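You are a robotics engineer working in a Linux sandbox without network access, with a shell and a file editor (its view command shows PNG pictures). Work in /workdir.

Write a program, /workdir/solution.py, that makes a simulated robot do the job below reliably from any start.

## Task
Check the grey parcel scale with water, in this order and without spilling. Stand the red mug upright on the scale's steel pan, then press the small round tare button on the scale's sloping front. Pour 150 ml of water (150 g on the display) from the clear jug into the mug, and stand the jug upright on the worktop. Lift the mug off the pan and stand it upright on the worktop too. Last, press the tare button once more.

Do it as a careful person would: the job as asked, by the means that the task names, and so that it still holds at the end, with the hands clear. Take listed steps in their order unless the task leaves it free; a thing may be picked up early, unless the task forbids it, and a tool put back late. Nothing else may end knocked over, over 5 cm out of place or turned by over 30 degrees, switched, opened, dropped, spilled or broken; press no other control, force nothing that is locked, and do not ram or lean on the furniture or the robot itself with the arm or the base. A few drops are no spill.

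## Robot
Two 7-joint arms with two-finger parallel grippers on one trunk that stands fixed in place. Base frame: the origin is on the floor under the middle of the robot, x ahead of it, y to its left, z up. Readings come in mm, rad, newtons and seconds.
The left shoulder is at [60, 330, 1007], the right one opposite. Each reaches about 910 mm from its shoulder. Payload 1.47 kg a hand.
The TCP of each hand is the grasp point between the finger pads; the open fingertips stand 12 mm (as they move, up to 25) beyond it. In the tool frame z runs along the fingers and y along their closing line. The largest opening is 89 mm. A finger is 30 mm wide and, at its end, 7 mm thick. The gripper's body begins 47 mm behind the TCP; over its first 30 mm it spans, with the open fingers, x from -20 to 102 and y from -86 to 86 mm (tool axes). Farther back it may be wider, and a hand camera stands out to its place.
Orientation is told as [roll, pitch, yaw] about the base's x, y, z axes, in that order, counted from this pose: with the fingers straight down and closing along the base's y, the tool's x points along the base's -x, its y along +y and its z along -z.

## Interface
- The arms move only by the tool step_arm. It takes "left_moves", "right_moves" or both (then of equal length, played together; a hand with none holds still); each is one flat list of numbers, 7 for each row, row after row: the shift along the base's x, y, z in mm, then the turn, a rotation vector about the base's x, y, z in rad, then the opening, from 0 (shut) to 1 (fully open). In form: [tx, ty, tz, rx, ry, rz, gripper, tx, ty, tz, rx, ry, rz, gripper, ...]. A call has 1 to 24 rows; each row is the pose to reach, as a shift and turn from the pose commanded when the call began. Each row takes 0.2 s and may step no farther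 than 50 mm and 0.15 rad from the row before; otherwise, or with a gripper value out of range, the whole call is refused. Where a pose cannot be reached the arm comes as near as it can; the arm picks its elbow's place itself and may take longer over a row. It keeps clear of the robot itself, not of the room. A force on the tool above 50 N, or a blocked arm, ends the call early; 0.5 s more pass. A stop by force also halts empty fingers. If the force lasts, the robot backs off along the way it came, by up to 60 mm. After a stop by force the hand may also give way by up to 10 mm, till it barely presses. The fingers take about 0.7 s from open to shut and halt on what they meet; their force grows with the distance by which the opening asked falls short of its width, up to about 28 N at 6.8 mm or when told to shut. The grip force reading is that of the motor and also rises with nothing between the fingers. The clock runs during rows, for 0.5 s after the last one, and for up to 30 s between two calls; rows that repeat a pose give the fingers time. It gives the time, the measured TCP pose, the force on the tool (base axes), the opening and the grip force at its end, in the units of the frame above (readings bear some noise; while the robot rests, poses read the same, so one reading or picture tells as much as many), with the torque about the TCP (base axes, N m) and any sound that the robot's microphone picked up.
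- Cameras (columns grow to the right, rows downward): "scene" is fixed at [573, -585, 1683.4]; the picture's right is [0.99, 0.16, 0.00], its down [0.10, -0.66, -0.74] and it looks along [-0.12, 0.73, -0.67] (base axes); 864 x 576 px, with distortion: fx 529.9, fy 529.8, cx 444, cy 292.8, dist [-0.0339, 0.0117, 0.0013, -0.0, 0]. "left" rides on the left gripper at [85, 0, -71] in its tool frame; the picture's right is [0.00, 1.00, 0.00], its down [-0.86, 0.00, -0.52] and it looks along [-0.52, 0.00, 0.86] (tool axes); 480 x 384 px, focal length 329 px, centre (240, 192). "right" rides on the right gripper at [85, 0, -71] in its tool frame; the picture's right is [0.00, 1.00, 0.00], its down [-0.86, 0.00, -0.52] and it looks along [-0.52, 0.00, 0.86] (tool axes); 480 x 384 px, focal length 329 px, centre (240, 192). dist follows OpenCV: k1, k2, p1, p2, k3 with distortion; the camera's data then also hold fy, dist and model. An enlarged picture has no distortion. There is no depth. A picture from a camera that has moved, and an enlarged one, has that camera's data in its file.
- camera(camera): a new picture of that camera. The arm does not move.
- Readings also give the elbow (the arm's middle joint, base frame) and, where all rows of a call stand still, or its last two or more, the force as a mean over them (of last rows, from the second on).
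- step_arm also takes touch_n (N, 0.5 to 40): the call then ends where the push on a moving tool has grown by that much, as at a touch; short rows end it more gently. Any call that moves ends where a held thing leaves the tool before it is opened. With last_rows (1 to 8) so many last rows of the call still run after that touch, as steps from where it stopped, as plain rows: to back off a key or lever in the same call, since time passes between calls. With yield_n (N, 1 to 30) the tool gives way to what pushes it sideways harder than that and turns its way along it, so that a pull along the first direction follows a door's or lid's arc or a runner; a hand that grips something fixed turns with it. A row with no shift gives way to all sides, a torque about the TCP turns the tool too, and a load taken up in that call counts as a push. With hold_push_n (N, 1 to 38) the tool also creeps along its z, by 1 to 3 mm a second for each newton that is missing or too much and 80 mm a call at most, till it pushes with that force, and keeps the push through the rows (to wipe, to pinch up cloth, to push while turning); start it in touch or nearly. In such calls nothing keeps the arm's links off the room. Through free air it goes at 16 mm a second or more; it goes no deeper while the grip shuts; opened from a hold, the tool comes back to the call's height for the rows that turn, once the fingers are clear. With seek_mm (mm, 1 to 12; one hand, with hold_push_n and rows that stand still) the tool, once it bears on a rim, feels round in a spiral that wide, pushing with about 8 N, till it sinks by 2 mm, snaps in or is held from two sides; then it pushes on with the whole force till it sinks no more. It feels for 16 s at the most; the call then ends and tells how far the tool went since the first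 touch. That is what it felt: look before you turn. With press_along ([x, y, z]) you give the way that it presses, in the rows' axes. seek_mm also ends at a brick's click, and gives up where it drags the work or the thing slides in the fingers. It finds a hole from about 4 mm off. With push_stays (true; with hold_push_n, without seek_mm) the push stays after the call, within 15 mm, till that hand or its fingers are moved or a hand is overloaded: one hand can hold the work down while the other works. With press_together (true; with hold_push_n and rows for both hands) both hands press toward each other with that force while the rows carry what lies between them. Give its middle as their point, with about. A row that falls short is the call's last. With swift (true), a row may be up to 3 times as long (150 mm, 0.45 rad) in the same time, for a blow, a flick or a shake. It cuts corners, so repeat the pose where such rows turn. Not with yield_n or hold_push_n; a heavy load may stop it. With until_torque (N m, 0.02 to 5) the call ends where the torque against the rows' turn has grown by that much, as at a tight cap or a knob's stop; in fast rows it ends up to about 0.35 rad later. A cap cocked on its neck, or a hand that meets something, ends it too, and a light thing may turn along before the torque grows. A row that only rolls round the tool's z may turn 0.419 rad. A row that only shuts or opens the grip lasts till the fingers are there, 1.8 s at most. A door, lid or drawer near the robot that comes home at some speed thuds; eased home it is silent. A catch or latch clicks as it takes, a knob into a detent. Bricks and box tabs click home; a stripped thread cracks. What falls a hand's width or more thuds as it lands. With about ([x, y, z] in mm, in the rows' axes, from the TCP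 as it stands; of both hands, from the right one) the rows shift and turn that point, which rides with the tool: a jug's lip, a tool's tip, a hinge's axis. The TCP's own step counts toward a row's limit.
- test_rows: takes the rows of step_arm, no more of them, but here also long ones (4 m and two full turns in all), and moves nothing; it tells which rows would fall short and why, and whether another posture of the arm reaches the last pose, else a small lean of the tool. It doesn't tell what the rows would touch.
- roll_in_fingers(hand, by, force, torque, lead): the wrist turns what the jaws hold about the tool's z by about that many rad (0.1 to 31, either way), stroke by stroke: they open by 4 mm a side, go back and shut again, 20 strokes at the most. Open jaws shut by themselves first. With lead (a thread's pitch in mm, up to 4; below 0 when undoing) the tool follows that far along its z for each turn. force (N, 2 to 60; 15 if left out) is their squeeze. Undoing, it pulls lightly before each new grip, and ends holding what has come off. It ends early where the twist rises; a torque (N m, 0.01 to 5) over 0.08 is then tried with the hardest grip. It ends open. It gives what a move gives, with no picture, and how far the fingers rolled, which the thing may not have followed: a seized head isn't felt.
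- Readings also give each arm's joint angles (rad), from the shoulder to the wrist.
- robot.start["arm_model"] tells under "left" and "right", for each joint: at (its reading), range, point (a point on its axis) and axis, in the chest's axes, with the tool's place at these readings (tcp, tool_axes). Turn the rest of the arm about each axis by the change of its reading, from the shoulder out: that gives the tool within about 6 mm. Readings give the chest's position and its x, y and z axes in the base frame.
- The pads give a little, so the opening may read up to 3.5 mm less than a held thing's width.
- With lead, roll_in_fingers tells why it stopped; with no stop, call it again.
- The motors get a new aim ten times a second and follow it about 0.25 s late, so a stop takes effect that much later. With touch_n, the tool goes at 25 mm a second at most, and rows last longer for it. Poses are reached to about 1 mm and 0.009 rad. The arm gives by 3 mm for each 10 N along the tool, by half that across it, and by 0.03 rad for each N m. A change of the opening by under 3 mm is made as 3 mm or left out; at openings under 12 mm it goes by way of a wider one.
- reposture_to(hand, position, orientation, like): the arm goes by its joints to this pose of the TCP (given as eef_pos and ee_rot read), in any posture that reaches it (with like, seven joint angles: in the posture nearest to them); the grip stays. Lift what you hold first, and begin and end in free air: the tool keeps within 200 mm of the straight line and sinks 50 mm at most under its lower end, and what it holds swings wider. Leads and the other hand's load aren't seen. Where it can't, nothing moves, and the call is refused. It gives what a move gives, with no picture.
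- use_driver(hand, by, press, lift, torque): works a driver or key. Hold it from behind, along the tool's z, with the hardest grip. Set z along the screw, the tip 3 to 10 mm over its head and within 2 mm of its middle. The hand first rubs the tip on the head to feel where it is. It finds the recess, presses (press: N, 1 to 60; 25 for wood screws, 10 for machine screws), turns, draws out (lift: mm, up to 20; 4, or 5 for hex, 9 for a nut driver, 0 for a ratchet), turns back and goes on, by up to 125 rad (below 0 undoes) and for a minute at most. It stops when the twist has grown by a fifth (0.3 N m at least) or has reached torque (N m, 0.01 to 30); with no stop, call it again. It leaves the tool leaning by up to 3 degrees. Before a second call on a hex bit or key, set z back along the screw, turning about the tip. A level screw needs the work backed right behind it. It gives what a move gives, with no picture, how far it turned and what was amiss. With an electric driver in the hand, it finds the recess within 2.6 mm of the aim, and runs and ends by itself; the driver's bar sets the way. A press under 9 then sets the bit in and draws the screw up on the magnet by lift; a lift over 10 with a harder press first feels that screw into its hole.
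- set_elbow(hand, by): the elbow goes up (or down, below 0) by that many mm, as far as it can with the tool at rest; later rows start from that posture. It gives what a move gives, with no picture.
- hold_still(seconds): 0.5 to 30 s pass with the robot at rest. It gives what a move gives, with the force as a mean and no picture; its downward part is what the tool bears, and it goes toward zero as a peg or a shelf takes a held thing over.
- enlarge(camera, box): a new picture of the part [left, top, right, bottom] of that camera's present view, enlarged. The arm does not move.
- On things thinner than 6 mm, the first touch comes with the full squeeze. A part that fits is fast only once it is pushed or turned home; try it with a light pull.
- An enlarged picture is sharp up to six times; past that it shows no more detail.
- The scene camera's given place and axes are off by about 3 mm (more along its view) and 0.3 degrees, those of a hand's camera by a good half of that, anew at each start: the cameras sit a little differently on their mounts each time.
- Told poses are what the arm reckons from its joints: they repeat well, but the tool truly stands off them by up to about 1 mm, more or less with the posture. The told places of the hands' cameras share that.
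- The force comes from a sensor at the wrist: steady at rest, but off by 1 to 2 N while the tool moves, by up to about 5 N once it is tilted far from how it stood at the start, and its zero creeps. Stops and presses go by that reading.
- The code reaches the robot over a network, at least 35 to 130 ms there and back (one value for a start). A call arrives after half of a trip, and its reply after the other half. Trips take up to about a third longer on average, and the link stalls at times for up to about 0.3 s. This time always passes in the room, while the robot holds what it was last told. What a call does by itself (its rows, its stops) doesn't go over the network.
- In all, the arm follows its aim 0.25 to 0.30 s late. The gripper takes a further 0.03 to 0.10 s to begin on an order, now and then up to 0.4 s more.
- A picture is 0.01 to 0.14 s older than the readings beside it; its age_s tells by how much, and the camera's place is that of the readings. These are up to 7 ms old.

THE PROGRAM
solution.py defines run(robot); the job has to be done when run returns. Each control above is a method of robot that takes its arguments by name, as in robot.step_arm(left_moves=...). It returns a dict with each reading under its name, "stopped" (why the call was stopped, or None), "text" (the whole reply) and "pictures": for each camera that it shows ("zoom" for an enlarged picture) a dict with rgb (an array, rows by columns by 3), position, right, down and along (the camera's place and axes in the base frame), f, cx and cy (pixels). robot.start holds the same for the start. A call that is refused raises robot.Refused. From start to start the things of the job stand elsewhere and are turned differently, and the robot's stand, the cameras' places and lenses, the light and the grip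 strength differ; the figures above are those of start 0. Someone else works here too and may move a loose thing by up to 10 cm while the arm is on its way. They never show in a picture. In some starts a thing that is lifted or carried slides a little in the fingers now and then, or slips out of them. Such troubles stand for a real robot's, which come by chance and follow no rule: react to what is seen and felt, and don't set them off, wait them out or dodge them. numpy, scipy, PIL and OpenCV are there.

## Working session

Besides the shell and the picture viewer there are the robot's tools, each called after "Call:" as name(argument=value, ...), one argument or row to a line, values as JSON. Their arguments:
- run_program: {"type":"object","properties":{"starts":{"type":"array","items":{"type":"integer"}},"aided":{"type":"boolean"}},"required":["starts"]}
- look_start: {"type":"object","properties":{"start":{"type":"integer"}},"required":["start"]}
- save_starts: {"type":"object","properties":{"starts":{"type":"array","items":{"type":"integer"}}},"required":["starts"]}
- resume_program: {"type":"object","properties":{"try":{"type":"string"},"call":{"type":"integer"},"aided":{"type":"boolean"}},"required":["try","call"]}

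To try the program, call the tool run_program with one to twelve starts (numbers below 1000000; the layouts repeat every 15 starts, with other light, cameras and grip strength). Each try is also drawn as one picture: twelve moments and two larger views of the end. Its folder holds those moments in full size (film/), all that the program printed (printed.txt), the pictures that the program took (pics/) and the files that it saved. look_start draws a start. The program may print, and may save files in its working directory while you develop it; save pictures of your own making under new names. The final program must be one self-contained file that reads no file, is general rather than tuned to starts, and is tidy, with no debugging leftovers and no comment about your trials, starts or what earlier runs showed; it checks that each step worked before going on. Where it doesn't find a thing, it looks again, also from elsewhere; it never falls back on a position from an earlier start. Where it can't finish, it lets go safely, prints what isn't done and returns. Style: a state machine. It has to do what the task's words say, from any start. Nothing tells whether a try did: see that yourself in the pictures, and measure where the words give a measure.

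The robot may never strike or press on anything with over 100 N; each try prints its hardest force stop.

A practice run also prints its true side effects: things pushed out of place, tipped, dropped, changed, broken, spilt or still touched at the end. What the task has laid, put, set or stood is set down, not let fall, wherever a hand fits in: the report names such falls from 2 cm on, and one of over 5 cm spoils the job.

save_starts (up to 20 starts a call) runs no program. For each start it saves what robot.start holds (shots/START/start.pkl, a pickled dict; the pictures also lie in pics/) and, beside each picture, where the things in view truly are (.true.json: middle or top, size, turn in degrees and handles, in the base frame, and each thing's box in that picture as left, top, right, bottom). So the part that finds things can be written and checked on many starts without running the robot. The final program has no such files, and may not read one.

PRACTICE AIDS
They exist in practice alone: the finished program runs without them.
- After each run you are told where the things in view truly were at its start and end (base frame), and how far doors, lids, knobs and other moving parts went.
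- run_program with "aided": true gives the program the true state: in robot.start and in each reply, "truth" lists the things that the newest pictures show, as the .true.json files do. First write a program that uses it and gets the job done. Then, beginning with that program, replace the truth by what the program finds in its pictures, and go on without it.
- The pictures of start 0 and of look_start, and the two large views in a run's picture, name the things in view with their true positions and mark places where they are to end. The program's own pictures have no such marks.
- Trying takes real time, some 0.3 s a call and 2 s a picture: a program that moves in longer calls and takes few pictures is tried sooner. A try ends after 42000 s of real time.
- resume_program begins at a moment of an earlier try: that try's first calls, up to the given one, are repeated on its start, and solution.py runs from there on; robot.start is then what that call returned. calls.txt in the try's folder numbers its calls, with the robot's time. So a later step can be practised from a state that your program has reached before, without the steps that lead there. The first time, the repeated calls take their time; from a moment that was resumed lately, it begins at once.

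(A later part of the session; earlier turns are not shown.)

```bash
cd /workdir; cat src/g_display.py src/h_fit.py src/i_jug.py src/j_mug.py src/j_scale.py src/k_eyes.py
```

```text
# ---------------------------------------------------------------- reading the display

GLYPH_NAMES = "0123456789g"
GLYPH_ART = (
    "  +###+  |  .###   |  +###+  |  ++##+  |    +##+ | ####### |  .###+. |.+#++#++.| .+###+. |  +##+.  | .+##+++.",
    " +#####+ | +####   | ####### | +###### |   .###+ |.####### | +###### |+#######+| ###+### | ######+ | ###+###+",
    " ##. .## |+#+###   |.##. .##.|.##. .##.|   +###+ |.##      | ##+ .#+.|   ...##.|.##. .##.|.##. +## |.##.  ##+",
    ".##   ##.|.. +##   |...   ##.|...   ##.|  .#++#+ |.##      |.##      |     +#+ |.##   ##.|+##   ##.|.##   +#+",
    "+##   ##+|   +##   |     .##.|     +## | .## +#+ |.##+##+. |+#+.+++  |    .##  | ##+ +## |+##   ##+|+##   +#+",
    "+##   ##+|   +##   |    .##+ |   +###. | +#. +#+ |.#######.|+######+ |    ##.  | .#####. |.##. .##+|.##   ##+",
    "+##   ##+|   +##   |   +##+  |   +###+ |.#+  ##+ |.++. .##+|+##. .##.|   .##   | ##++### | +######+|.##. .##+",
    "+##   ##+|   +##   |  +##+   |     .##+|##...##+.|      +#+|+##   ##+|   ##+   |+##   ##+|  +++.+#+| +######+",
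    ".##   ##.|   +##   | +##.    |.+.   ##+|#########| ..   +#+|.##   ##+|  .##.   |+#+   +#+|      ##.|  .++.+#+",
    " ##. .## |   +##   |.##+     |+##. .##+|+++++###+|+##. .##+| ##+ .##.|  +##    |+##   ##+|.+#. +## | .+.  ##.",
    " +#####+ |+#######+|+#######+| #######.|     +#+ |.####### | +###### |  +#+    |.###+###.| ######+ | +##++## ",
    "  +###.  |+#######+|+#######+|  +###+. |     +#+ | .+###+  |  .+##+  |  +#+    | .+###+. | .+###.  |  +###+  ",
)
GLYPHS = np.array([[" .+#".index(c) for row in GLYPH_ART for c in row.split("|")[k]] for k in range(len(GLYPH_NAMES))])
GLYPHS = unit(GLYPHS - GLYPHS.mean(1, keepdims=True))


def glyphs_in(lit, step):
    """The signs in a mask of lit pixels (step mm each), as (sign, middle's column, middle's row) in mm."""
    found = []
    for x, y, width, height, area in cv2.connectedComponentsWithStats(lit.astype(np.uint8))[2][1:]:
        if 2 < height * step < 7 and 4 < width * step < 19 and area > 0.7 * width * height:
            found.append(("-", (x + width / 2) * step, (y + height / 2) * step))
        if not 14 < height * step < 28 or width > 3.3 * height:
            continue
        joined = max(1, round(width / height / 0.77))
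        for middle in x + width * (np.arange(joined) + 0.5) / joined:
            cell = cv2.getRectSubPix(lit.astype(np.float32), (round(0.75 * height), int(height)),
                                     (middle - 0.5, y + height / 2 - 0.5))
            cell = cv2.resize(cell, (9, 12), interpolation=cv2.INTER_AREA).ravel()
            likeness = GLYPHS @ unit(cell - cell.mean() + 1e-6)
            second, best = np.sort(likeness)[-2:]
            sure = best > 0.72 and best - second > 0.03
            found.append((GLYPH_NAMES[likeness.argmax()] if sure else "?", middle * step, (y + height / 2) * step))
    return found


def read_display(view, scale):
    """The grams on the display, or None."""
    step = 0.4
    face = view.flatten("green", apply(scale, WINDOW), scale[:3, 0], -scale[:3, 2], (85, 36), step)
    for threshold in (175, 205, 145, 230, 115):
        signs = glyphs_in(face > threshold, step)
        for _, column, row in (sign for sign in signs if sign[0] == "g"):
            before = sorted((u, sign) for sign, u, v in signs if -85 < u - column < -10 and -11 < v - row < 4)
            text = "".join(sign for _, sign in before)
            spacing = np.diff([u for u, _ in before] + [column])
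            if re.fullmatch(r"0|-?[1-9]\d*", text) and spacing[-1] < 31 and np.all(spacing[:-1] < 22):
                return int(text)
    return None


# ---------------------------------------------------------------- fitting models to pictures

# What a picture shows across a curve: the layer, and how well its values left of, on and right of the curve agree.
SIGNS = {
    "edge": ("brightness", lambda left, on, right: np.tanh(np.ptp([left, on, right], axis=0) / 0.2)),
    "dark line": ("brightness", lambda left, on, right: np.tanh(np.maximum(np.minimum(left, right) - on, -0.02) / 0.1)),
    "dark at left": ("brightness", lambda left, on, right: np.tanh((right - left) / 0.25)),
    "white at left": ("log green", lambda left, on, right: np.tanh((left - right) / 0.3)),
    "red at left": ("redness", lambda left, on, right: left - right),
    "red rim at right": ("warmth", lambda left, on, right: np.tanh((np.maximum(on, right) - left - 0.02) / 0.12)),
}
FREE = np.inf
Curve = collections.namedtuple("Curve", "points sign weight", defaults=(1.0,))
Fit = collections.namedtuple("Fit", "pose score share")


def stroke(a, b, n):
    return np.linspace(a, b, n + 2)[1:-1]


def agreement(views, model, mean, candidates, reach, hide=True):
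    """How well (up to 1) the pictures show the model at each of the candidate poses, and what share of it they see.

    model(eye) gives the curves for an eye in the thing's frame. They are chosen for the pose mean, and felt for
    reach mm to either side. With hide, what the robot covers there doesn't count.
    """
    total, seen, whole = np.zeros(len(candidates)), 0.0, 1e-6
    for view in views:
        for points, sign, weight in model(apply(inv(mean), view.eye)):
            layer, measure = SIGNS[sign]
            placed = apply(mean, points)
            weights = weight * (view.sees(placed, spare=-5) if hide else np.ones(len(points)))
            along = np.gradient(view.project(placed), axis=0)
            width = max(reach * view.pixels_per_mm(placed.mean(0)), 1.3)
            left = width * unit(along[:, ::-1] * [1, -1] + 1e-9)
            pixels = view.project(apply(candidates, points))
            values = measure(*(view.sample(layer, pixels + k * left, width / 2.5) for k in (1, 0, -1)))
            total = total + (values * view.contains(pixels, 2)) @ weights
            seen, whole = seen + weights.sum(), whole + np.sum(weight * np.ones(len(points)))
    return total / max(seen, 0.2 * whole), seen / whole


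def variants(start, frame, offsets):
    """The pose start, shifted (mm) along and turned (degrees) about the axes of frame by each row of offsets."""
    moves = np.tile(np.eye(4), (len(offsets), 1, 1))
    moves[:, :3, :3], moves[:, :3, 3] = Rotation.from_rotvec(offsets[:, 3:], degrees=True).as_matrix(), offsets[:, :3]
    return frame @ moves @ inv(frame) @ start


def scatter(views, model, start, frame, extent, count, reach, keep, mark):
    """The best of many offsets within the extent, such that the thing's point mark lies in different places."""
    offsets = np.random.default_rng(0).uniform(-1, 1, (count, 6)) * extent
    candidates = variants(start, frame, offsets)
    scores, marks = agreement(views, model, start, candidates, reach, hide=False)[0], apply(candidates, mark)
    kept = []
    for _ in range(keep):
        kept.append(scores.argmax())
        scores[norm(marks - marks[kept[-1]], axis=1) < 3 * reach] = -FREE
    return offsets[kept]


def settle(views, model, start, frame, spread, reaches, slack=FREE, offset=np.zeros(6)):
    """The pose near start that agrees best, by a cross-entropy search. slack tells how far it may be expected to lie."""
    rng, shape = np.random.default_rng(0), np.diag(np.square(spread, dtype=float))
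    # One picture tells least about the place along its line of sight.
    sight = unit(apply(inv(frame), views[0].eye))
    shape[:3, :3] += np.outer(sight, sight) * (spread[2] / max(abs(sight[2]), 0.5)) ** 2
    shape[2, 2] -= spread[2] ** 2 - min(spread[0], spread[2]) ** 2 / 4
    for reach in reaches:
        offsets = np.vstack([offset, rng.multivariate_normal(offset, shape, 120)])
        candidates = variants(start, frame, offsets)
        scores = agreement(views, model, candidates[0], candidates, reach)[0] - 0.01 * ((offsets / slack) ** 2).sum(1)
        best = offsets[np.argsort(-scores)[:14]]
        offset, shape = best.mean(0), 0.7 * np.cov(best.T) + 0.3 * shape
    found = variants(start, frame, offset[None])
    score, share = agreement(views, model, found[0], found, reaches[-1])
    return Fit(found[0], score[0], share)


def narrowing(first, last, rounds):
    return np.geomspace(first, last, rounds)


def best_fit(fits, least_score, least_share=0.3):
    fits = [fit for fit in fits if fit.score >= least_score and fit.share >= least_share]
    return max(fits, key=lambda fit: fit.score * min(fit.share + 0.4, 1), default=None)


# ---------------------------------------------------------------- finding the jug

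SPOUT_ANGLES = np.concatenate([np.arange(-180, -36, 9.0), np.arange(-36, 36, 4.0), np.arange(36, 180, 9.0)])
JUG_RIM = np.array([apply(turn(Z, a), [-JUG_RADIUS - 12.6 * np.exp(-(a / 20) ** 2), 0, JUG_HEIGHT]) for a in SPOUT_ANGLES])
SPOUT = JUG_RIM[np.abs(SPOUT_ANGLES) < 30]
MOUTH = np.array([0, 0, JUG_HEIGHT])


def jug_ring(eye):
    return [Curve(circle(JUG_RADIUS, JUG_HEIGHT, 28), "dark line")]


def jug_rim(eye):
    return [Curve(JUG_RIM, "dark line")]


def jug_spout(eye):
    return [Curve(SPOUT, "dark line")]


def find_jug(view, guess, reach=130):
    """The pose of the jug, by the dark line of its rim, on the same ground as the guess and within reach mm; or None."""
    fits, views, slack = [], [view], [FREE, FREE, 5, 1, 1, FREE]
    # A part of the rim tells no more than that the jug is still where it was.
    part = settle(views, jug_rim, guess, guess, [3, 3, 3, 0, 0, 0], narrowing(4, 2.5, 7), [3, 3, 3, 1, 1, 1])
    if part.score > 0.45 and 0.12 < part.share < 0.6 and norm((part.pose - guess)[:3, 3]) < 9:
        return guess
    tries = min(reach ** 2 // 3, 30000)
    for offset in scatter(views, jug_ring, guess, guess, [reach, reach, 0, 0, 0, 0], tries, 5, reach // 30, MOUTH):
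        ring = settle(views, jug_ring, guess, guess, [2, 2, 2, 0, 0, 0], narrowing(5, 3, 3), slack, offset).pose
        turned = variants(ring, ring, np.outer(np.arange(0, 360, 4), [0, 0, 0, 0, 0, 1]))
        jug = max(turned, key=lambda T: agreement(views, jug_spout, T, T[None], 3.5, hide=False)[0][0])
        sight = apply(jug, MOUTH) - view.eye
        jug = shift(sight * (guess[2, 3] - jug[2, 3]) / min(sight[2], -norm(sight) / 3)) @ jug
        fit = settle(views, jug_rim, jug, jug, [2, 2, 3, 0, 0, 3], narrowing(4, 2.5, 7), slack)
        score, share = agreement(views, jug_spout, fit.pose, fit.pose[None], 2.5)
        if score[0] > 0.35 and share > 0.5 and fit.score * fit.share > 0.36:
            fits.append(fit)
    best = best_fit(fits, 0.42, 0.55)
    return best and best.pose


def squareness(jug, eye):
    """How squarely (up to 1) an eye looks into the jug's mouth. Through the glass, the rim can't be made out."""
    return unit(eye - apply(jug, MOUTH)) @ jug[:3, 2]


def find_held_jug(view, guess):
    """The pose of the jug in the fingers, which it may have sagged and slid in; or None."""
    frame, views = guess @ shift(HANDLE_BAR), [view]
    fits = [settle(views, jug_rim, guess, frame, [1, 2, 2, 1.2, 1.2, 1.2], narrowing(4, 2.2, 9), [2, 6, 5, 5, 5, 5], offset)
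            for offset in scatter(views, jug_rim, guess, frame, [3, 12, 10, 8, 8, 8], 3000, 4, 3, LIP)]
    best = best_fit(fits, 0.56, 0.5)
    return best and best.pose




# ---------------------------------------------------------------- finding the mug

MUG_HANDLE = np.array([[x, 0, z] for x, z in ((46, 78), (52, 83), (60, 82), (68, 75), (73, 62), (71, 47), (64, 33),
                                              (54, 23), (46, 18))], float)


def middle_height(tilt):
    """How high the middle of a tilted mug is over the ground."""
    return MUG_MIDDLE[2] * abs(np.cos(np.radians(tilt))) + MUG_RADIUS * np.sin(np.radians(tilt))


def mug_body(eye):
    """The white mouth in its red rim, and the outline of as much of the red wall as the eye sees."""
    curves, out = [], np.hypot(*eye[:2])
    mouth_seen = (eye[2] - MUG_HEIGHT) / norm(eye - MUG_HEIGHT * Z)
    if mouth_seen > 0.05:
        curves += [Curve(circle(MUG_RADIUS - 1, MUG_HEIGHT, 28), sign, weight * min(mouth_seen / 0.3, 1))
                   for sign, weight in (("red rim at right", 1), ("white at left", 0.4))]
    if out > MUG_RADIUS:
        near, half = bearing(eye), np.degrees(np.arccos(MUG_RADIUS / out))
        across = np.linspace(-0.8, 0.8, 9) * half
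        outline = [apply(turn(Z, near + k * half), stroke([MUG_RADIUS, 0, a], [MUG_RADIUS, 0, b], 7))
                   for k, a, b in ((1, 0, MUG_HEIGHT), (-1, MUG_HEIGHT, 0))]
        outline += [arc(MUG_RADIUS - 1.5, 3, near + across if eye[2] > 0 else near + 180 - across),
                    arc(MUG_RADIUS - 1, MUG_HEIGHT, near - across)]
        weight = min(3 * (out - MUG_RADIUS) / norm(eye - MUG_MIDDLE), 1)
        curves += [Curve(points, "red at left", weight) for points in outline]
    return curves


def with_handle(view, fit, guess):
    """The fit, turned about the mug's axis till the handle lies on red beside the body, or shows in relief before it."""
    body, middle = fit.pose, apply(fit.pose, MUG_MIDDLE)
    turned = variants(body, body, np.outer(np.arange(0, 360, 4), [0, 0, 0, 0, 0, 1]))
    points = apply(turned, MUG_HANDLE)
    rays = points[..., None, :] + np.linspace(-130, 130, 26)[:, None] * unit(points - view.eye)[..., None, :]
    rays = apply(inv(body), rays) - MUG_MIDDLE
    in_body = (np.hypot(rays[..., 0], rays[..., 1]) < MUG_RADIUS + 3) & (np.abs(rays[..., 2]) < MUG_MIDDLE[2] + 3)
    seen = ~in_body[..., :13].any(-1) & view.sees(points.reshape(-1, 3), spare=-8).reshape(points.shape[:2])
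    pixels, mm = view.project(points), view.pixels_per_mm(middle)
    red, around = (view.sample("redness", pixels, blur * mm) for blur in (1.5, 9))
    across = mm * unit(np.gradient(pixels, axis=1)[..., ::-1] * [1, -1] + 1e-9)
    shades, reds = (np.array([view.sample(layer, pixels + k * across, 1.5 * mm) for k in (-10, -3, 3, 10)])
                    for layer in ("brightness", "redness"))
    relief = np.tanh(np.abs(shades[[0, 3]] - shades[[1, 2]]).min(0) / 0.2) * reds[[0, 3]].min(0)
    score = (seen * np.where(in_body.any(-1), 0.6 * relief - 0.07, red - np.maximum(around, 0.25))).mean(1)
    # The handle can't be in the ground, and that of a lying mug rolls down to it.
    score -= points[..., 2].min(1) < middle[2] - middle_height(lean_of(body))
    score -= 0.15 * (lean_of(body) > 84) * np.abs(turned[:, 2, 0] + 0.42)
    if guess is not None:
        unmoved = norm(body[:3, 3] - guess[:3, 3]) < 12
        score += (0.08 if unmoved else 0.02) * turned[:, :3, 0] @ guess[:3, 0]
    score = (np.roll(score, 1) + score + np.roll(score, -1)) / 3
    return Fit(turned[score.argmax()], fit.score + 0.2 * score.max(), fit.share)


def red_patches(view):
    """The rays through the middles of the largest red patches."""
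    red = cv2.morphologyEx((view.layer("redness") > 0.5).astype(np.uint8), cv2.MORPH_CLOSE, np.ones((5, 5)))
    hulls = [cv2.convexHull(c) for c in cv2.findContours(red, cv2.RETR_EXTERNAL, cv2.CHAIN_APPROX_SIMPLE)[0]]
    hulls = sorted((hull for hull in hulls if cv2.contourArea(hull) > 100), key=cv2.contourArea)
    return [view.ray(cv2.minAreaRect(hull)[0]) for hull in hulls[-3:]]


def fit_mug(view, start, slack, reach=50):
    """The mug's body within reach mm of the pose start and about slack mm of its height.

    A fallen mug may point elsewhere than the start does, and one that leans on something may have any tilt.
    """
    fallen, leaning = has_fallen(start), has_fallen(start) and abs(lean_of(start) - 90) > 5
    frame, slack = standing(apply(start, MUG_MIDDLE), bearing(start[:3, 2])), slack + 6 * leaning
    extent = [reach, reach, 0, 0, 15 * leaning, 15 * fallen]
    offset = scatter([view], mug_body, start, frame, extent, reach ** 2 // 3, 5, 1, MUG_MIDDLE)[0]
    return settle([view], mug_body, start, frame, [4, 4, slack, 0, 8 * leaning, 8 * fallen], narrowing(5, 1.5, 10),
                  [FREE, FREE, slack, 1, FREE, FREE], offset)


def find_mug(view, grounds, slack=4, guess=None):
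    """The pose of the mug on one of the grounds (heights, known within slack mm), or None.

    With a guess at its pose, it is also looked for lying and leaning.
    """
    def starts(tilt, azimuths):
        for ray, ground, azimuth in itertools.product(red_patches(view), grounds, azimuths):
            middle = view.eye + ray * (ground + middle_height(tilt) + 5 - view.eye[2]) / min(ray[2], -0.1) - 5 * Z
            yield standing(middle, azimuth) @ turn(Y, tilt) @ shift(-MUG_MIDDLE)

    fits = [fit_mug(view, start, slack) for start in starts(0, [0])]
    if guess is not None:
        fits += [fit_mug(view, guess, slack, reach) for reach in (20, 110)]
        if not best_fit(fits, 0.7 if has_fallen(guess) else 0.55):
            fits += [fit_mug(view, start, slack) for tilt in (90, 50) for start in starts(tilt, range(0, 360, 30))]
    fits = [fit for fit in fits if fit.score > 0.36 and not has_fallen(fit.pose)
            or fit.score > 0.55 and fit.share > 0.6 and lean_of(fit.pose) > 25]
    best = best_fit([with_handle(view, fit, guess) for fit in fits], 0)
    return best and best.pose




# ---------------------------------------------------------------- finding the scale and its button

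BUTTON_FACE = facing(SLOPE, X, BUTTON)
GLASS = np.array([[x, WINDOW[1], z] for x, z in ((-79, 226), (79, 226), (79, 311), (-79, 311))])


def button_disc(eye):
    return [Curve(apply(BUTTON_FACE, circle(9, -1, 14)), "dark at left", 2.0)]


def scale_edges(eye):
    """The pan's outline, the body's edges that face the eye, the button, and the display's dark glass."""
    edges = [stroke(a, b, 12) for a, b in zip(PAN_CORNERS, np.roll(PAN_CORNERS, 1, 0))]
    edges += [stroke([-149, -200, z], [149, -200, z], 10) for z in (-66, -95) if z == -66 or eye[1] < -250]
    edges += [stroke([x, -200, -66], [x, -118, -18], 5) for x in (-149, 149)]
    edges += [stroke([x, -200, -95], [x, 0, -95], 7) for x in (-149, 149) if eye[0] / x > 1.3]
    curves = [Curve(points, "edge") for points in edges] + button_disc(eye)
    if unit(eye - WINDOW)[1] < -0.2:
        curves += [Curve(stroke(a, b, 5), "dark at left") for a, b in zip(GLASS, np.roll(GLASS, -1, 0))]
    return curves


def dark_spots(view, middle, half_size, count):
    """The places on the level plane through middle that look most like a dark spot of the button's size."""
    step = 2.0
    flat = cv2.GaussianBlur(view.flatten("brightness", middle, X, Y, (half_size, half_size), step), (0, 0), 3.5 / step)
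    around = np.min([np.roll(flat, np.round(p[:2] / step).astype(int), (0, 1)) for p in circle(17, 0, 12)], 0)
    depth = around - flat
    rows, columns = np.nonzero((depth == cv2.dilate(depth, np.ones((11, 11)))) & (depth > 0.02))
    best = np.argsort(-depth[rows, columns])[:count]
    return middle + np.column_stack([columns * step - half_size, rows * step - half_size, 0 * rows])[best]


def fit_scale(view, start, slack):
    """The scale near the pose start; its height is known within about slack mm, and it may lean a little."""
    return settle([view], scale_edges, start, start, [3, 3, slack + 2, 0.4, 1, 1.2], narrowing(7, 2, 14),
                  [FREE, FREE, slack, 1, 3, FREE])


def find_scale(view, near, slack):
    """The pose of a scale that faces the robot, within reach of the point near and on the same ground; or None."""
    starts = []
    for spot in dark_spots(view, near + (PAN_HEIGHT + BUTTON[2]) * Z, 650, 25):
        square = standing(spot, bearing(spot) - 90) @ shift(-BUTTON)
        turned = variants(square, shift(spot), np.outer(np.arange(-70, 71, 2.5), [0, 0, 0, 0, 0, 1]))
        scores = agreement([view], scale_edges, square, turned, 7, hide=False)[0]
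        starts.append((scores.max(), turned[scores.argmax()]))
    starts.sort(key=lambda start: -start[0])
    best = best_fit([fit_scale(view, start, slack) for _, start in starts[:6]], 0.6, 0.5)
    return best and best.pose


def find_button(view, scale):
    """The middle of the button's face, close to where the scale's pose puts it; or None."""
    frame = scale @ BUTTON_FACE
    offset = scatter([view], button_disc, scale, frame, [22, 22, 0, 0, 0, 0], 900, 3, 1, BUTTON)[0]
    fit = settle([view], button_disc, scale, frame, [1.5, 1.5, 0, 0, 0, 0], narrowing(3, 1.2, 5), offset=offset)
    return apply(fit.pose, BUTTON) if best_fit([fit], 0.5, 0.6) else None


# ---------------------------------------------------------------- the cameras

# The outline of a fully open finger as the hand's camera sees it, in the tool's frame.
FINGER_EDGES = [stroke(a, b, 7) for a, b in (
    ((-14.6, -44.5, -14.5), (-15, -44.5, 9)), ((-12, -44.5, 10.2), (11, -44.5, 10.5)),
    ((12.3, -47, 13.3), (12.3, -53.5, 13.3)), ((12.3, -54.2, 12), (12.3, -54.2, -3)),
    ((12.3, -55.3, -7), (12.3, -54.7, -23)))]


def open_fingers(eye):
    return [Curve(points, "dark at left") for edge in FINGER_EDGES for points in (edge, edge[::-1] * [1, -1, 1])]


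def mount_error(picture):
    """How far from their true place a hand's camera sees the open fingers, along the tool's axes."""
    view = View(picture)
    view.place = CAMERA_MOUNT
    fingers = settle([view], open_fingers, pose(), pose(), [2.5, 2.5, 2.5, 0, 0, 0], narrowing(3, 0.5, 9))
    return fingers.pose[:3, 3] * (fingers.score > 0.65)


class Eyes:
    """Chooses cameras and takes their pictures, with the cameras' places corrected for how they sit on their mounts."""

    def __init__(self, rig):
        self.rig, self.first = rig, rig.robot.start["pictures"]
        self.mount_errors = {hand: mount_error(self.first[hand]) for hand in HANDS}
        self.scene_error = np.zeros(3)      # learnt from things that a hand's camera has seen as well

    def wrap_picture(self, camera, picture, blinds=()):
        balls = [self.rig.balls(hand) for hand in HANDS if hand != camera]
        if camera in HANDS:
            balls.append(carry_balls(self.rig.tool(camera), finger_balls(self.rig.width(camera))))
        view = View(picture, camera, np.vstack([*balls, *blinds]))
        error = self.rig.tool(camera)[:3, :3] @ self.mount_errors[camera] if camera in HANDS else self.scene_error
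        view.place = shift(-error) @ view.place
        return view

    def outlook(self, camera, blinds=()):
        """What a camera would have in view just now; no picture is taken."""
        view = self.wrap_picture(camera, self.first[camera], blinds)
        if camera in HANDS:
            view.place = self.rig.tool(camera) @ CAMERA_MOUNT
        return view

    def picture(self, camera, middle=None, radius=0, blinds=()):
        """A new picture, enlarged on the ball round middle."""
        view = self.outlook(camera)
        part = 1 if middle is None else max(2 * radius * view.pixels_per_mm(middle) / view.size[1], 1 / 6)
        if part > 0.8:
            return self.wrap_picture(camera, self.rig.photograph(camera), blinds)
        size = np.ceil(view.size * part)
        corner = np.clip(np.round(view.project(middle) - size / 2), 0, view.size - size)
        return self.wrap_picture(camera, self.rig.photograph(camera, [int(v) for v in (*corner, *(corner + size))]), blinds)

    def pictures(self, points, radius, least=0.4, cameras=CAMERAS, blinds=()):
        """Pictures from the cameras that see enough of the points, best first, each taken only when asked for."""
        middle = points.mean(0)
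        shares = {camera: self.outlook(camera, blinds).sees(points, spare=-8).mean() for camera in cameras}
        near = {camera: min(self.outlook(camera).pixels_per_mm(middle), 1.0) for camera in cameras}
        for camera in sorted(cameras, key=lambda c: -shares[c] ** 2 * near[c]):
            if shares[camera] >= least:
                yield self.picture(camera, middle, radius, blinds)

    def grams(self, camera, scale):
        return read_display(self.picture(camera, apply(scale, WINDOW), 65), scale)
```

```bash
cd /workdir; sed -n 1,330p src/m_job.py
```

```text
# ---------------------------------------------------------------- knowing where things are

RIMS = {"mug": circle(MUG_RADIUS, MUG_HEIGHT, 24), "jug": circle(JUG_RADIUS, JUG_HEIGHT, 24)}
TEXT_POINTS = WINDOW + np.array([[x, 0, z] for x in (-50, -17, 17, 50) for z in (-16, 16)])


def vantages(point):
    """Directions from which to look at a thing: steeply from the robot's side, then from its left and right."""
    back = bearing(-point)
    return [apply(turn(Z, back + swing) @ turn(Y, -height), X) for swing, height in ((0, 62), (70, 55), (-70, 55))]


def turned_by(before, after):
    """Degrees by which a standing or lying thing has turned about the vertical."""
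    axis = 2 if has_fallen(before) else 0
    return wrap(bearing(after[:3, axis]) - bearing(before[:3, axis]))


class Workplace:
    """What is known of the things, the looks that keep it up to date, and the free hands' moves between them."""

    def __init__(self, robot):
        self.rig = Rig(robot)
        self.eyes = Eyes(self.rig)
        self.scale, self.worktop = None, None
        self.unseen = min(self.rig.tool(hand)[2, 3] for hand in HANDS) - 70
        self.things = {}                    # poses of the mug and the jug, while no hand holds them
        self.measured = set()               # those of them whose pose a hand's camera gave
        self.parked = set()
        self.busy = None                    # the hand that is at work and can't go to look
        self.load, self.held = None, None   # what that hand holds, and its pose in the tool's frame

    def load_pose(self):
        return self.rig.tool(self.busy) @ self.held

    def load_balls(self):
        return [carry_balls(self.load_pose(), BALLS[self.load])] if self.load else []

    def room(self, hand, swept=()):
        others = np.vstack([self.rig.balls(other(hand)), *self.load_balls(), *swept]) + [0, 0, 0, 15]
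        return Room(self.scale, self.worktop, self.unseen, self.things, others)

    def ranked(self, hand, ways, room=None):
        return rank_ways(self.rig.arms[hand], hand, room or self.room(hand), ways, self.rig.joints(hand))

    def go_to(self, hand, ways, room=None):
        """Goes to the beginning of the first of the ranked ways that can be reached, and returns that way."""
        arm, room = self.rig.arms[hand], room or self.room(hand)
        for way in ways[:4]:
            def will_do(q, caution=1.0):
                return np.abs(q - way.posture).max() < 0.8 and bool(rank_ways(arm, hand, room, [way], q, True, caution))

            self.parked.discard(hand)
            self.rig.grip(hand, min(way.opening, self.rig.opening[hand]))
            try:
                self.rig.go_to_posture(hand, room, way.posture, will_do)
            except NoWay:
                continue
            if will_do(self.rig.joints(hand), 0.3):
                self.rig.grip(hand, way.opening)
                return way
        raise NoWay(f"no way for the {hand} arm")

    def park(self, hand):
        if hand not in self.parked:
            self.go_to(hand, self.ranked(hand, rest_ways(self.rig.arms[hand])))
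            self.parked.add(hand)

    def hands_by_nearness(self, point):
        return sorted(HANDS, key=lambda hand: norm(self.rig.arms[hand].shoulder - point))

    def look_from(self, points, toward, distances, skip, cone=30, swept=()):
        """Takes a free hand to where its camera sees the points, and returns the hand; or None."""
        for hand in (hand for hand in self.hands_by_nearness(points.mean(0)) if hand != self.busy):
            if not self.busy:
                self.park(other(hand))
            room = self.room(hand, swept)
            ways = look_ways(room, points, toward, distances, (*skip, "unseen"), cone)
            try:
                self.go_to(hand, self.ranked(hand, ways, room), room)
            except NoWay:
                continue
            return hand
        return None

    def recognise(self, name, view, wide=False, slack=4):
        if name == "jug":
            return find_jug(view, at_height(self.things[name], self.worktop), 420 if wide else 130)
        return find_mug(view, (self.worktop, self.scale[2, 3]), slack, self.things[name])

    def glance(self, name, cameras=CAMERAS, least=0.4, slack=4, doubt=8):
        """Looks for the thing with the cameras as they are, and tells whether one finds it.

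        Where the scene camera sees it within doubt mm of where a hand's camera did, it is the camera that is off.
        """
        known = self.things[name]
        blinds = [balls + [0, 0, 0, 12] for balls in self.load_balls()]
        for view in self.eyes.pictures(apply(known, RIMS[name]), 210, least, cameras, blinds):
            seen = self.recognise(name, view, slack=slack)
            if seen is None:
                continue
            if view.camera in HANDS:
                self.things[name], self.measured = seen, self.measured | {name}
            elif name in self.measured and norm(seen[:3, 3] - known[:3, 3]) < doubt:
                self.eyes.scene_error += seen[:3, 3] - known[:3, 3]
            else:
                self.things[name], self.measured = seen, self.measured - {name}
            return True
        return False

    def inspect(self, name, slack=4):
        """Looks closely at the thing with a free hand's camera, from one side after the other till it is found."""
        rim = apply(self.things[name], RIMS[name][::3] * [1.9, 1.9, 1])
        for toward, distances in zip(vantages(rim.mean(0)), ((300, 380), (380, 460), (380, 460))):
            hand = self.look_from(rim, toward, distances, (name, "worktop"))
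            if hand and self.glance(name, (hand,), slack=slack):
                return True
        return False

    def search(self, finder, name, middle):
        """Searches whole pictures: the scene camera's, then the hands' from round about the point middle."""
        found = finder(self.eyes.picture("scene"))
        for aside, side in ((0, 0), (0, 1), (0, 2), (250, 0), (-250, 0)):
            if found is None:
                spot = middle + aside * Y
                hand = self.look_from(spot[None], vantages(spot)[side], (420, 500, 580), tuple(self.things))
                found = hand and finder(self.eyes.picture(hand))
        if found is None:
            raise Trouble(f"the {name} isn't found")
        return found

    def find(self, name, closely=False):
        """The thing's pose: by a glance, else by a close look, else by a search of the worktop."""
        if not (not closely and self.glance(name) or self.inspect(name) or closely and self.glance(name)):
            self.things[name] = self.search(lambda view: self.recognise(name, view, True), name,
                                            apply(self.things[name], RIMS[name].mean(0)))
            self.measured.discard(name)
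        return self.things[name]

    def confirm(self, name):
        """Makes sure that the thing has not been moved, as far as it is in view; tells whether it is."""
        before = self.things[name]
        seen = self.glance(name)
        if norm(self.things[name][:3, 3] - before[:3, 3]) > 20:
            raise Trouble(f"the {name} has been moved")
        return seen

    def refresh_scale(self):
        """Finds the scale anew in the scene camera's picture, as far as the arms leave it in view."""
        for view in self.eyes.pictures(apply(self.scale, PAN_CORNERS), 330, 0.5, ("scene",)):
            start = at_height(self.scale, self.worktop + PAN_HEIGHT)
            fit = best_fit([fit_scale(view, start, 4)], 0.6, 0.5)
            seen = fit.pose if fit else find_scale(view, raised(start, -PAN_HEIGHT)[:3, 3], 4)
            self.scale = self.scale if seen is None else seen

    def find_display_camera(self, swept=()):
        """A camera that reads the display past the balls in swept, and the reading."""
        text, front = apply(self.scale, TEXT_POINTS), -self.scale[:3, 1]
        for camera in (camera for camera in CAMERAS if camera != self.busy):
            view = self.eyes.outlook(camera, swept)
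            clear = camera == "scene" or not swept or ball_gap(self.rig.balls(camera)[None], np.vstack(swept))[0] > 20
            if clear and unit(view.eye - text.mean(0)) @ front > 0.35 and view.sees(text, spare=12).all():
                grams = self.eyes.grams(camera, self.scale)
                if grams is not None:
                    return camera, grams
        for swing, rise, cone in ((0, 0.3, 55), (40, 0.6, 40), (-40, 0.6, 40)):
            toward = apply(turn(Z, swing), front) + rise * Z
            hand = self.look_from(text, toward, (450, 600, 750, 900), ("display", "post", "wall"), cone, swept)
            grams = self.eyes.grams(hand, self.scale) if hand else None
            if grams is not None:
                return hand, grams
        raise Trouble("the display can't be read")

    def find_everything(self):
        """The first survey. The mug gives the worktop's height and the scene camera's error, which the glass needs."""
        shoulders = np.mean([arm.shoulder for arm in self.rig.arms.values()], 0)
        grounds = shoulders[2] + np.arange(-370, 100, 60)
        mug = self.search(lambda view: find_mug(view, grounds, 25), "mug", shoulders + 550 * X)
        for view in self.eyes.pictures(apply(mug, RIMS["mug"]), 130, cameras=("scene",)):
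            mug = next(T for T in (find_mug(view, mug[2, 3] + np.array([-40, 0, 40]), 25), mug) if T is not None)
        self.scale = self.search(lambda view: find_scale(view, mug[:3, 3], 20), "scale", mug[:3, 3] + 150 * X)
        self.things, self.worktop = {"mug": mug}, self.scale[2, 3] - PAN_HEIGHT
        self.unseen = min(self.unseen, self.worktop + JUG_HEIGHT + 10)
        if not self.inspect("mug", slack=12):
            raise Trouble("the mug isn't seen from near by")
        self.worktop = self.things["mug"][2, 3]
        self.glance("mug", ("scene",), doubt=25)
        self.refresh_scale()
        front = shift(apply(self.scale, [0, -300, 0]) * [1, 1, 0] + self.worktop * Z)
        self.things["jug"] = self.search(lambda view: find_jug(view, front, 420), "jug", apply(front, 150 * Z))
        self.find("jug", closely=True)
        self.unseen = None


# ---------------------------------------------------------------- taking and setting down

HELD_WIDTHS = {FULL_OPENING: (70, 85), RIM_OPENING: (1, 16), HANDLE_OPENING: (9, 28)}   # by the opening before
UPRIGHT_SAG, TILTED_SAG = 13, 4.5   # degrees by which the jug sags in the fingers


class Handling(Workplace):
    """The work of the busy hand."""

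    def __init__(self, robot):
        super().__init__(robot)
        self.way = None                     # the way that the hand is on
        self.retreat = None                 # the shift that gets it clear, while it is close to something
        self.trail = []                     # the poses through which it has carried its load
        self.unladen = 0.0                  # its force reading without the load

    def begin(self, plans, purpose):
        """Puts one hand at the beginning of the best way that the first workable plan(hand) gives."""
        for plan, hand in itertools.product(plans, self.hands_by_nearness(self.scale[:3, 3])):
            self.park(other(hand))
            try:
                self.way = self.go_to(hand, plan(hand))
            except NoWay:
                continue
            self.busy = hand
            return self.way
        raise NoWay(f"neither arm has a way to {purpose}")

    def draw_back(self):
        hand, retreat = self.busy, self.retreat
        self.busy, self.retreat = None, None
        stopped = self.rig.follow(hand, [retreat @ self.rig.aim[hand]], mm=15)
        if stopped and stopped != OUT_OF_REACH:
            raise Trouble(f"the {hand} hand can't draw back: {stopped}")

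    def close_in(self, name):
        """Brings the open fingers round the thing, with a look before each stage and before they shut."""
        way, planned = self.way, self.things[name]
        if not self.glance(name, least=0.15):
            if not self.inspect(name):
                raise Trouble(f"the {name} isn't where it was")
            self.park(other(way.hand))
        self.confirm("jug" if name == "mug" else "mug")
        take, round_ = way.take, name == "mug" and not has_fallen(planned)
        for distance in (50, 0, None):
            seen = self.things[name]
            turned = turned_by(planned, seen)
            better = (shift(apply(seen, MUG_MIDDLE)) @ turn(Z, 0 if round_ else turned)
                      @ shift(-apply(planned, MUG_MIDDLE)) @ way.take)
            if (norm(better[:3, 3] - take[:3, 3]) > (8 if distance is None else 12)
                    or np.degrees(norm(step_between(planned, seen)[1])) > (25 if round_ else 11)):
                raise Trouble(f"the {name} has been moved")
            if distance is not None:
                take, self.retreat = better, shift(-(STAND_OFF - distance) * better[:3, 2])
                self.rig.move(way.hand, [back_off(take, distance)], mm=8, touch_n=6)
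                if not has_fallen(planned):
                    self.glance(name, least=0.25)
        return take

    def pick_up(self, name, least_weight):
        """Takes and lifts the thing, and returns its weight."""
        hand = self.busy
        self.unladen = self.rig.borne(hand)
        take = self.close_in(name)
        self.rig.grip(hand, 0)
        if not self.holds():
            raise Trouble(f"the fingers have missed the {name}")
        self.load, self.held, self.trail = name, self.way.held, [take]
        del self.things[name]
        self.carry([raised(take, 15), *self.way.legs["lift"].poses[name == "jug":]], mm=10, degrees=2)
        weight = self.rig.borne(hand) - self.unladen
        if weight < least_weight:
            raise Trouble(f"the {name} has not come up with the hand")
        return weight

    def holds(self):
        least, most = HELD_WIDTHS[self.way.opening]
        return least < self.rig.width(self.busy) < most

    def check_hold(self, stopped):
        """Raises a Trouble after a move that was stopped, or on which the load was lost."""
        if stopped:
            self.rig.wait(0.5)
        if not self.holds() or "left the tool" in (stopped or ""):
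            name = self.load
            self.release()
            raise Trouble(f"the {name} has slipped out of the fingers")
        if stopped:
            raise Trouble(f"the {self.busy} arm stopped with the {self.load}: {stopped}")

    def carry(self, poses, **pace):
        self.trail += poses
        self.check_hold(self.rig.follow(self.busy, poses, **pace))

    def carry_back(self, to):
        """Goes back along the trail, as far as its pose number to."""
        here = self.rig.aim[self.busy]
        apart = [norm(d) + 300 * norm(w) for d, w in (step_between(here, T) for T in self.trail)]
        back = self.trail[to:max(int(np.argmin(apart)), to) + 1][::-1]
        self.check_hold(self.rig.follow(self.busy, back, mm=18, degrees=3))
        self.trail = self.trail[:to + 1]

    def set_down(self, rest):
        """Lowers the load to about the tool pose rest, till the ground bears it, and lets go of it.

        The jug is tipped back by as much as it sags, which is less as the ground takes it over.
        """
        hand, held, share = self.busy, self.way.held, 1.0
        sag = UPRIGHT_SAG if self.load == "jug" else 0

        def tool(height):
            return raised(rest @ held @ turn(Y, sag * share, HANDLE_BAR) @ inv(held), height)

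        self.check_hold(self.rig.follow(hand, [tool(38)], mm=10, degrees=2))
        weight = max(self.rig.borne(hand) - self.unladen, 2.0)
        for height in (*range(34, 18, -4), *range(18, -25, -2)):
            self.check_hold(self.rig.step(hand, [tool(height)]))
            share = min(share, (-self.rig.read(hand, "contact_force")[2] - self.unladen) / weight)
            if share < 0.05:
                return self.release()
        raise Trouble(f"the {self.load} has found no ground")

    def put_back(self):
        with contextlib.suppress(NoWay):
            self.park(other(self.busy))
        self.carry_back(2)
        self.set_down(self.trail[0])

    def release(self):
        """Opens the fingers and draws them back: level out of the jug's handle, along the tool from the mug."""
        hand, name, here = self.busy, self.load, self.rig.aim[self.busy]
        thing = here @ self.way.held
        over_pan = np.all(np.abs(apply(inv(self.scale), thing[:3, 3])[:2]) < PAN_CORNERS[2, :2])
        ground = self.scale[2, 3] if over_pan else self.worktop
        laid = name == "mug" and lean_of(thing) > 80
        self.things[name], self.load = thing if laid else standing([*thing[:2, 3], ground], heading_of(thing)), None
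```

```bash
cd /workdir; sed -n 330,640p src/m_job.py
```

```text
        self.things[name], self.load = thing if laid else standing([*thing[:2, 3], ground], heading_of(thing)), None
        self.measured.discard(name)
        self.rig.grip(hand, LOOSE_OPENING if name == "jug" else self.way.opening)
        out = -45 * unit(here[:3, 2] * [1, 1, name == "mug"])
        self.retreat = shift(-STAND_OFF * here[:3, 2] - out)
        if self.rig.follow(hand, [shift(out) @ here], mm=5, touch_n=6):
            # A finger has caught on the thing: it is brought back to the middle of its play.
            self.glance(name, least=0.25)
            aside = (self.things[name] @ inv(self.way.held) - here)[:3, 3] @ here[:3, 1]
            middle = here @ shift(0, np.clip(aside, -10, 10), 0)
            self.rig.follow(hand, [middle, shift(out) @ middle], mm=5, touch_n=12)
        self.draw_back()

    def let_go(self):
        """After a trouble: stands what is held where it was taken from, and gets the hand clear."""
        for _ in range(2):
            try:
                if self.load:
                    self.put_back()
            except Trouble as trouble:
                print(f"setting the load down: {trouble}")
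        if self.load:
            self.release()
        if self.retreat is not None:
            self.rig.grip(self.busy, self.way.opening)
            self.draw_back()
        self.busy = None


# ---------------------------------------------------------------- the job

EMPTY_JUG_GRAMS = 890
WATER_HELD = ((0, 25, 75, 145, 235, 330, 440, 550, 790, 1160), (89, 86, 83, 80, 77, 74, 71, 68, 62, 50))  # ml at tilts
ML_PER_DEGREE = 30
AFTER_RUN = 3.5                     # grams that still arrive when the jug is righted
LOOK_TIME = 0.12                    # seconds that a reading of the display takes
TOLERANCE = 5                       # one step of the display


class Job(Handling):
    """The states. Each does its step, checks it and returns the name of the next state."""

    def __init__(self, robot):
        super().__init__(robot)
        self.mug_home = None                # where the mug stood on the worktop
        self.brimming = None                # the tilt at which the water in the jug is about to run
        self.display_camera = None
        self.tared, self.poured = False, False

    def survey(self):
        for hand in HANDS:
            self.park(hand)
        self.find_everything()
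        self.mug_home = self.things["mug"][:3, 3]
        return "take_mug"

    # ------------------------------------------------ the mug

    def mug_is_placed(self):
        """Whether the mug stands upright where it belongs: on the pan, or after the pouring on the worktop."""
        x, y, z = apply(inv(self.scale), self.things["mug"][:3, 3])
        there = z < -PAN_HEIGHT / 2 if self.poured else abs(x) < 110 and -85 < y < 20 and abs(z) < 25
        return there and not has_fallen(self.things["mug"])

    def mug_spots(self, ground):
        """Places for the mug's foot, with their costs."""
        if ground == "scale":
            return [(apply(self.scale, [x, y, 0]), cost) for x, y, cost in ((0, -40, 0), (60, -50, 0.6))]
        x, y, _ = apply(inv(self.scale), self.mug_home)
        places = ((x, y, 0), (x, -320, 0.3), (x - 60, -300, 0.6), (150, -310, 0.8), (200, -370, 1.2))
        return [(apply(self.scale, [x, y, 0]) * [1, 1, 0] + self.worktop * Z, cost) for x, y, cost in places]

    def plan_mug_carrying(self, hand, ground, rests=stood_mugs, tried=(0, 12, 30, 70)):
        """Ways to take the mug and to rest it on the ground. The holds are tried in batches, the best first."""
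        arm, room, spots = self.rig.arms[hand], self.room(hand), self.mug_spots(ground)
        holds = self.ranked(hand, mug_taking(arm, room, righting=rests is stood_mugs))
        for first, last in zip(tried, tried[1:]):
            ways = []
            for hold, (spot, cost) in itertools.product(holds[first:last], spots):
                ways += mug_carrying(room, hold, [(end, cost + more) for end, more in rests(arm, hold, spot)])
            ways = self.ranked(hand, ways)
            if ways:
                return ways
        return []

    def plan_mug_turning(self, hand):
        """Ways to lay a fallen mug down elsewhere, so that it can be stood up from there."""
        self.park(hand)
        fallen, ways = self.things["mug"], self.plan_mug_carrying(hand, "worktop", laid_mugs)
        ends = list({(way.put @ way.held).round().astype(int).tobytes(): way for way in ways[::-1]}.values())
        try:
            for way in sorted(ends, key=lambda way: way.cost)[:30]:
                self.things["mug"] = way.put @ way.held
                if any(self.plan_mug_carrying(either, "worktop", tried=(0, 3)) for either in HANDS):
                    return [way]
        finally:
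            self.things["mug"] = fallen
        return []

    def after_mug(self):
        return "take_jug" if self.tared and not self.poured else "tare"

    def take_mug(self):
        mug = self.find("mug", closely="mug" not in self.measured)
        if self.mug_is_placed():
            return self.after_mug()
        # Where it can't be done in one go, the mug is first put elsewhere on the worktop, for another grasp.
        grounds = ("worktop",) if self.poured else ("scale", "worktop")
        plans = [functools.partial(self.plan_mug_carrying, ground=ground) for ground in grounds]
        self.begin(plans + [self.plan_mug_turning] * has_fallen(mug), "carry the mug")
        self.pick_up("mug", 1.5)
        return "stand_mug"

    def stand_mug(self):
        self.carry(self.way.legs["carry"].poses, mm=20, degrees=4)
        self.set_down(self.way.put)
        self.find("mug")
        return self.after_mug() if self.mug_is_placed() else "take_mug"

    # ------------------------------------------------ the button

    def tare(self):
        self.refresh_scale()
        way = self.begin([lambda hand: self.ranked(hand, press_ways(self.scale))], "press the button")
        button, normal, press = apply(self.scale, BUTTON), self.scale[:3, :3] @ SLOPE, way.press
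        sightings = (find_button(view, self.scale) for view in self.eyes.pictures(button[None], 45, 1))
        press = shift(next((seen for seen in sightings if seen is not None), button) - button) @ press
        self.retreat = shift(self.rig.aim[way.hand][:3, 3] - way.press[:3, 3])
        self.rig.move(way.hand, [shift(15 * normal) @ press], mm=18, touch_n=8)
        for force in (6, 8, 10, 12):
            stopped = self.rig.follow(way.hand, [shift(-20 * normal) @ press], mm=2, touch_n=force)
            if not stopped or "click" in self.rig.reading["text"]:
                break
        self.draw_back()
        grams = self.find_display_camera()[1]
        if grams != 0:
            raise Trouble(f"the display shows {grams} g after the press")
        self.tared = True
        return "clear" if self.poured else "take_jug"

    # ------------------------------------------------ the jug

    def take_jug(self):
        self.find("mug")
        if not self.mug_is_placed():
            return "take_mug"
        self.find("jug", closely=True)
        eye = self.eyes.outlook("scene").eye
        self.begin([lambda hand: self.ranked(hand, pour_ways(self.rig.arms[hand], self.room(hand), eye))], "pour")
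        water = self.pick_up("jug", 6) / 9.81e-3 - EMPTY_JUG_GRAMS
        self.brimming = float(np.interp(water, *WATER_HELD))
        self.held = self.way.held @ turn(Y, -TILTED_SAG, HANDLE_BAR)
        return "aim"

    def glance_at_held_jug(self):
        """Finds how the jug sits in the fingers, if a camera looks into its mouth; tells whether it did."""
        jug = self.load_pose()
        sag = turn(Y, np.interp(lean_of(jug), (0, 50), (TILTED_SAG - UPRIGHT_SAG, 0)), HANDLE_BAR)
        cameras = [c for c in ("scene", other(self.busy)) if squareness(jug @ sag, self.eyes.outlook(c).eye) > 0.3]
        for view in self.eyes.pictures(apply(jug @ sag, RIMS["jug"]), 110, 0.6, cameras):
            seen = find_held_jug(view, jug @ sag)
            if seen is not None:
                self.held = inv(self.rig.tool(self.busy)) @ seen @ inv(sag)
                return True
        return False

    def inspect_held_jug(self):
        """The same, with the free hand's camera where the others don't show it."""
        if self.glance_at_held_jug():
            return True
        jug = self.load_pose()
        return any(self.look_from(apply(jug, RIMS["jug"][::3]), toward, (350, 460, 600), ("mug",), 42)
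                   and self.glance_at_held_jug() for toward in (jug[:3, 2], jug[:3, 2] + Z))

    def pouring_tool(self, tilt, spare=0):
        return pouring_jug(self.things["mug"], self.way.heading, tilt, spare) @ inv(self.held)

    def see_spout(self):
        """Finds how the jug sits in the fingers: here, or else farther and farther back along the way it came."""
        trail = self.trail
        if self.inspect_held_jug():
            return
        for back_to in (len(trail) // 2, len(self.way.legs["lift"].poses), 2):
            self.park(other(self.busy))
            self.carry_back(back_to)
            if self.inspect_held_jug():
                self.park(other(self.busy))
                return self.carry(trail[back_to + 1:], mm=18, degrees=3)
        raise Trouble("the jug's spout isn't seen")

    def aim(self):
        self.carry(self.way.legs["carry"].poses, mm=18, degrees=3)
        if not self.confirm("mug"):
            self.inspect("mug")
            self.park(other(self.busy))
        if not self.mug_is_placed():
            raise Trouble("the mug has been moved")
        self.carry([self.pouring_tool(tilt, 25) for tilt in (46, 52)], mm=10, degrees=2)
        self.see_spout()
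        arm = self.rig.arms[self.busy]
        poses = [self.pouring_tool(tilt, 10) for tilt in (55, 60)] + [self.pouring_tool(tilt) for tilt in (70, 80, 90)]
        tools, links = arm.balls(arm.track(poses, self.rig.joints(self.busy)))
        self.display_camera, _ = self.find_display_camera([*links, *carry_balls(tools @ self.held, BALLS["jug"])])
        self.carry([self.pouring_tool(min(61, self.brimming - 12), 8)], mm=10, degrees=2)
        return "pour"

    def grams(self):
        for _ in range(4):
            grams = self.eyes.grams(self.display_camera, self.scale)
            if grams is not None:
                return grams
        raise Trouble("the display can't be read")

    def tilt_to(self, tilt, degrees=3.0):
        now = lean_of(self.rig.aim[self.busy] @ self.held)
        tilts = np.linspace(now, tilt, int(abs(tilt - now) / degrees) + 2)[1:]
        self.check_hold(self.rig.step(self.busy, [self.pouring_tool(t) for t in tilts]))

    def let_run(self):
        """Tilts the jug on, ever more slowly, till the water that is on its way makes up the rest."""
        tilt, readings = self.brimming - 2, []
        self.tilt_to(tilt)
        now = self.rig.reading["time"]
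        for _ in range(150):
            grams = self.grams()
            now = max(now, self.rig.reading["time"]) + LOOK_TIME
            readings.append((now, grams))
            times, amounts = (np.array(readings) - [now, 0]).T
            recent = times >= min(-2.2, times[-3:][0])
            flow, amount = np.polyfit(times[recent], amounts[recent], 1) if len(times) > 2 else (0, grams)
            missing = TARGET_GRAMS - AFTER_RUN - np.clip(amount, grams - TOLERANCE / 2, grams + TOLERANCE / 2)
            if missing <= 0:
                break
            if tilt > min(self.brimming + 12 + (grams - amounts[0]) / 20, POUR_END + 5):
                raise Trouble("the water doesn't reach the mug")
            if missing > 1.4 * flow:
                wanted = np.clip(missing / 2.8, 5, 22)
                tilt += np.clip(0.8 * flow / ML_PER_DEGREE + 0.06 * (wanted - flow), -1.5, 1.2)
                self.tilt_to(tilt)
        self.brimming = tilt - 1

    def pour(self):
        self.glance_at_held_jug()
        grams = self.grams()
        if grams >= TARGET_GRAMS - TOLERANCE:
            self.poured = True
            print(f"The display shows {grams} g" + (", which is too much." if grams > TARGET_GRAMS + TOLERANCE else "."))
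            return "stand_jug"
        try:
            self.let_run()
        finally:
            if self.load:
                self.tilt_to(58, 4)
        self.rig.wait(1)
        return "pour"

    def stand_jug(self):
        self.put_back()
        self.find("jug")
        return "take_mug"

    def clear(self):
        for hand in HANDS:
            self.park(hand)
        self.find("jug")
        self.find("mug")
        return "done" if self.mug_is_placed() else "take_mug"


# For each state: what is left undone if it fails for good, and the state that tries it again.
STATES = {
    "survey": ("finding the mug, the jug and the scale", "survey"),
    "take_mug": ("taking the mug", "take_mug"),
    "stand_mug": ("standing the mug in its place", "take_mug"),
    "tare": ("pressing the tare button", "tare"),
    "take_jug": ("taking the jug", "take_jug"),
    "aim": ("bringing the jug over the mug", "take_jug"),
    "pour": ("pouring 150 g", "take_jug"),
    "stand_jug": ("standing the jug on the worktop", "take_mug"),
    "clear": ("the last look at the mug and the jug", "clear"),
}
MOST_STEPS, MOST_TROUBLES = 45, 5


def run(robot):
    job, state, troubles = Job(robot), "survey", collections.Counter()
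    for _ in range(MOST_STEPS):
        try:
            state = getattr(job, state)()
        except Trouble as trouble:
            print(f"{STATES[state][0]}: {trouble}")
            troubles[state] += 1
            if troubles[state] >= MOST_TROUBLES:
                break
            state = STATES[state][1]
            get_clear(job)
        if state == "done":
            print("The scale is checked.")
            return
    get_clear(job)
    print(f"Not done: {STATES[state][0]}, and the steps after it.")


def get_clear(job):
    try:
        job.let_go()
    except Trouble as trouble:
        print(f"getting the hand clear: {trouble}")
```

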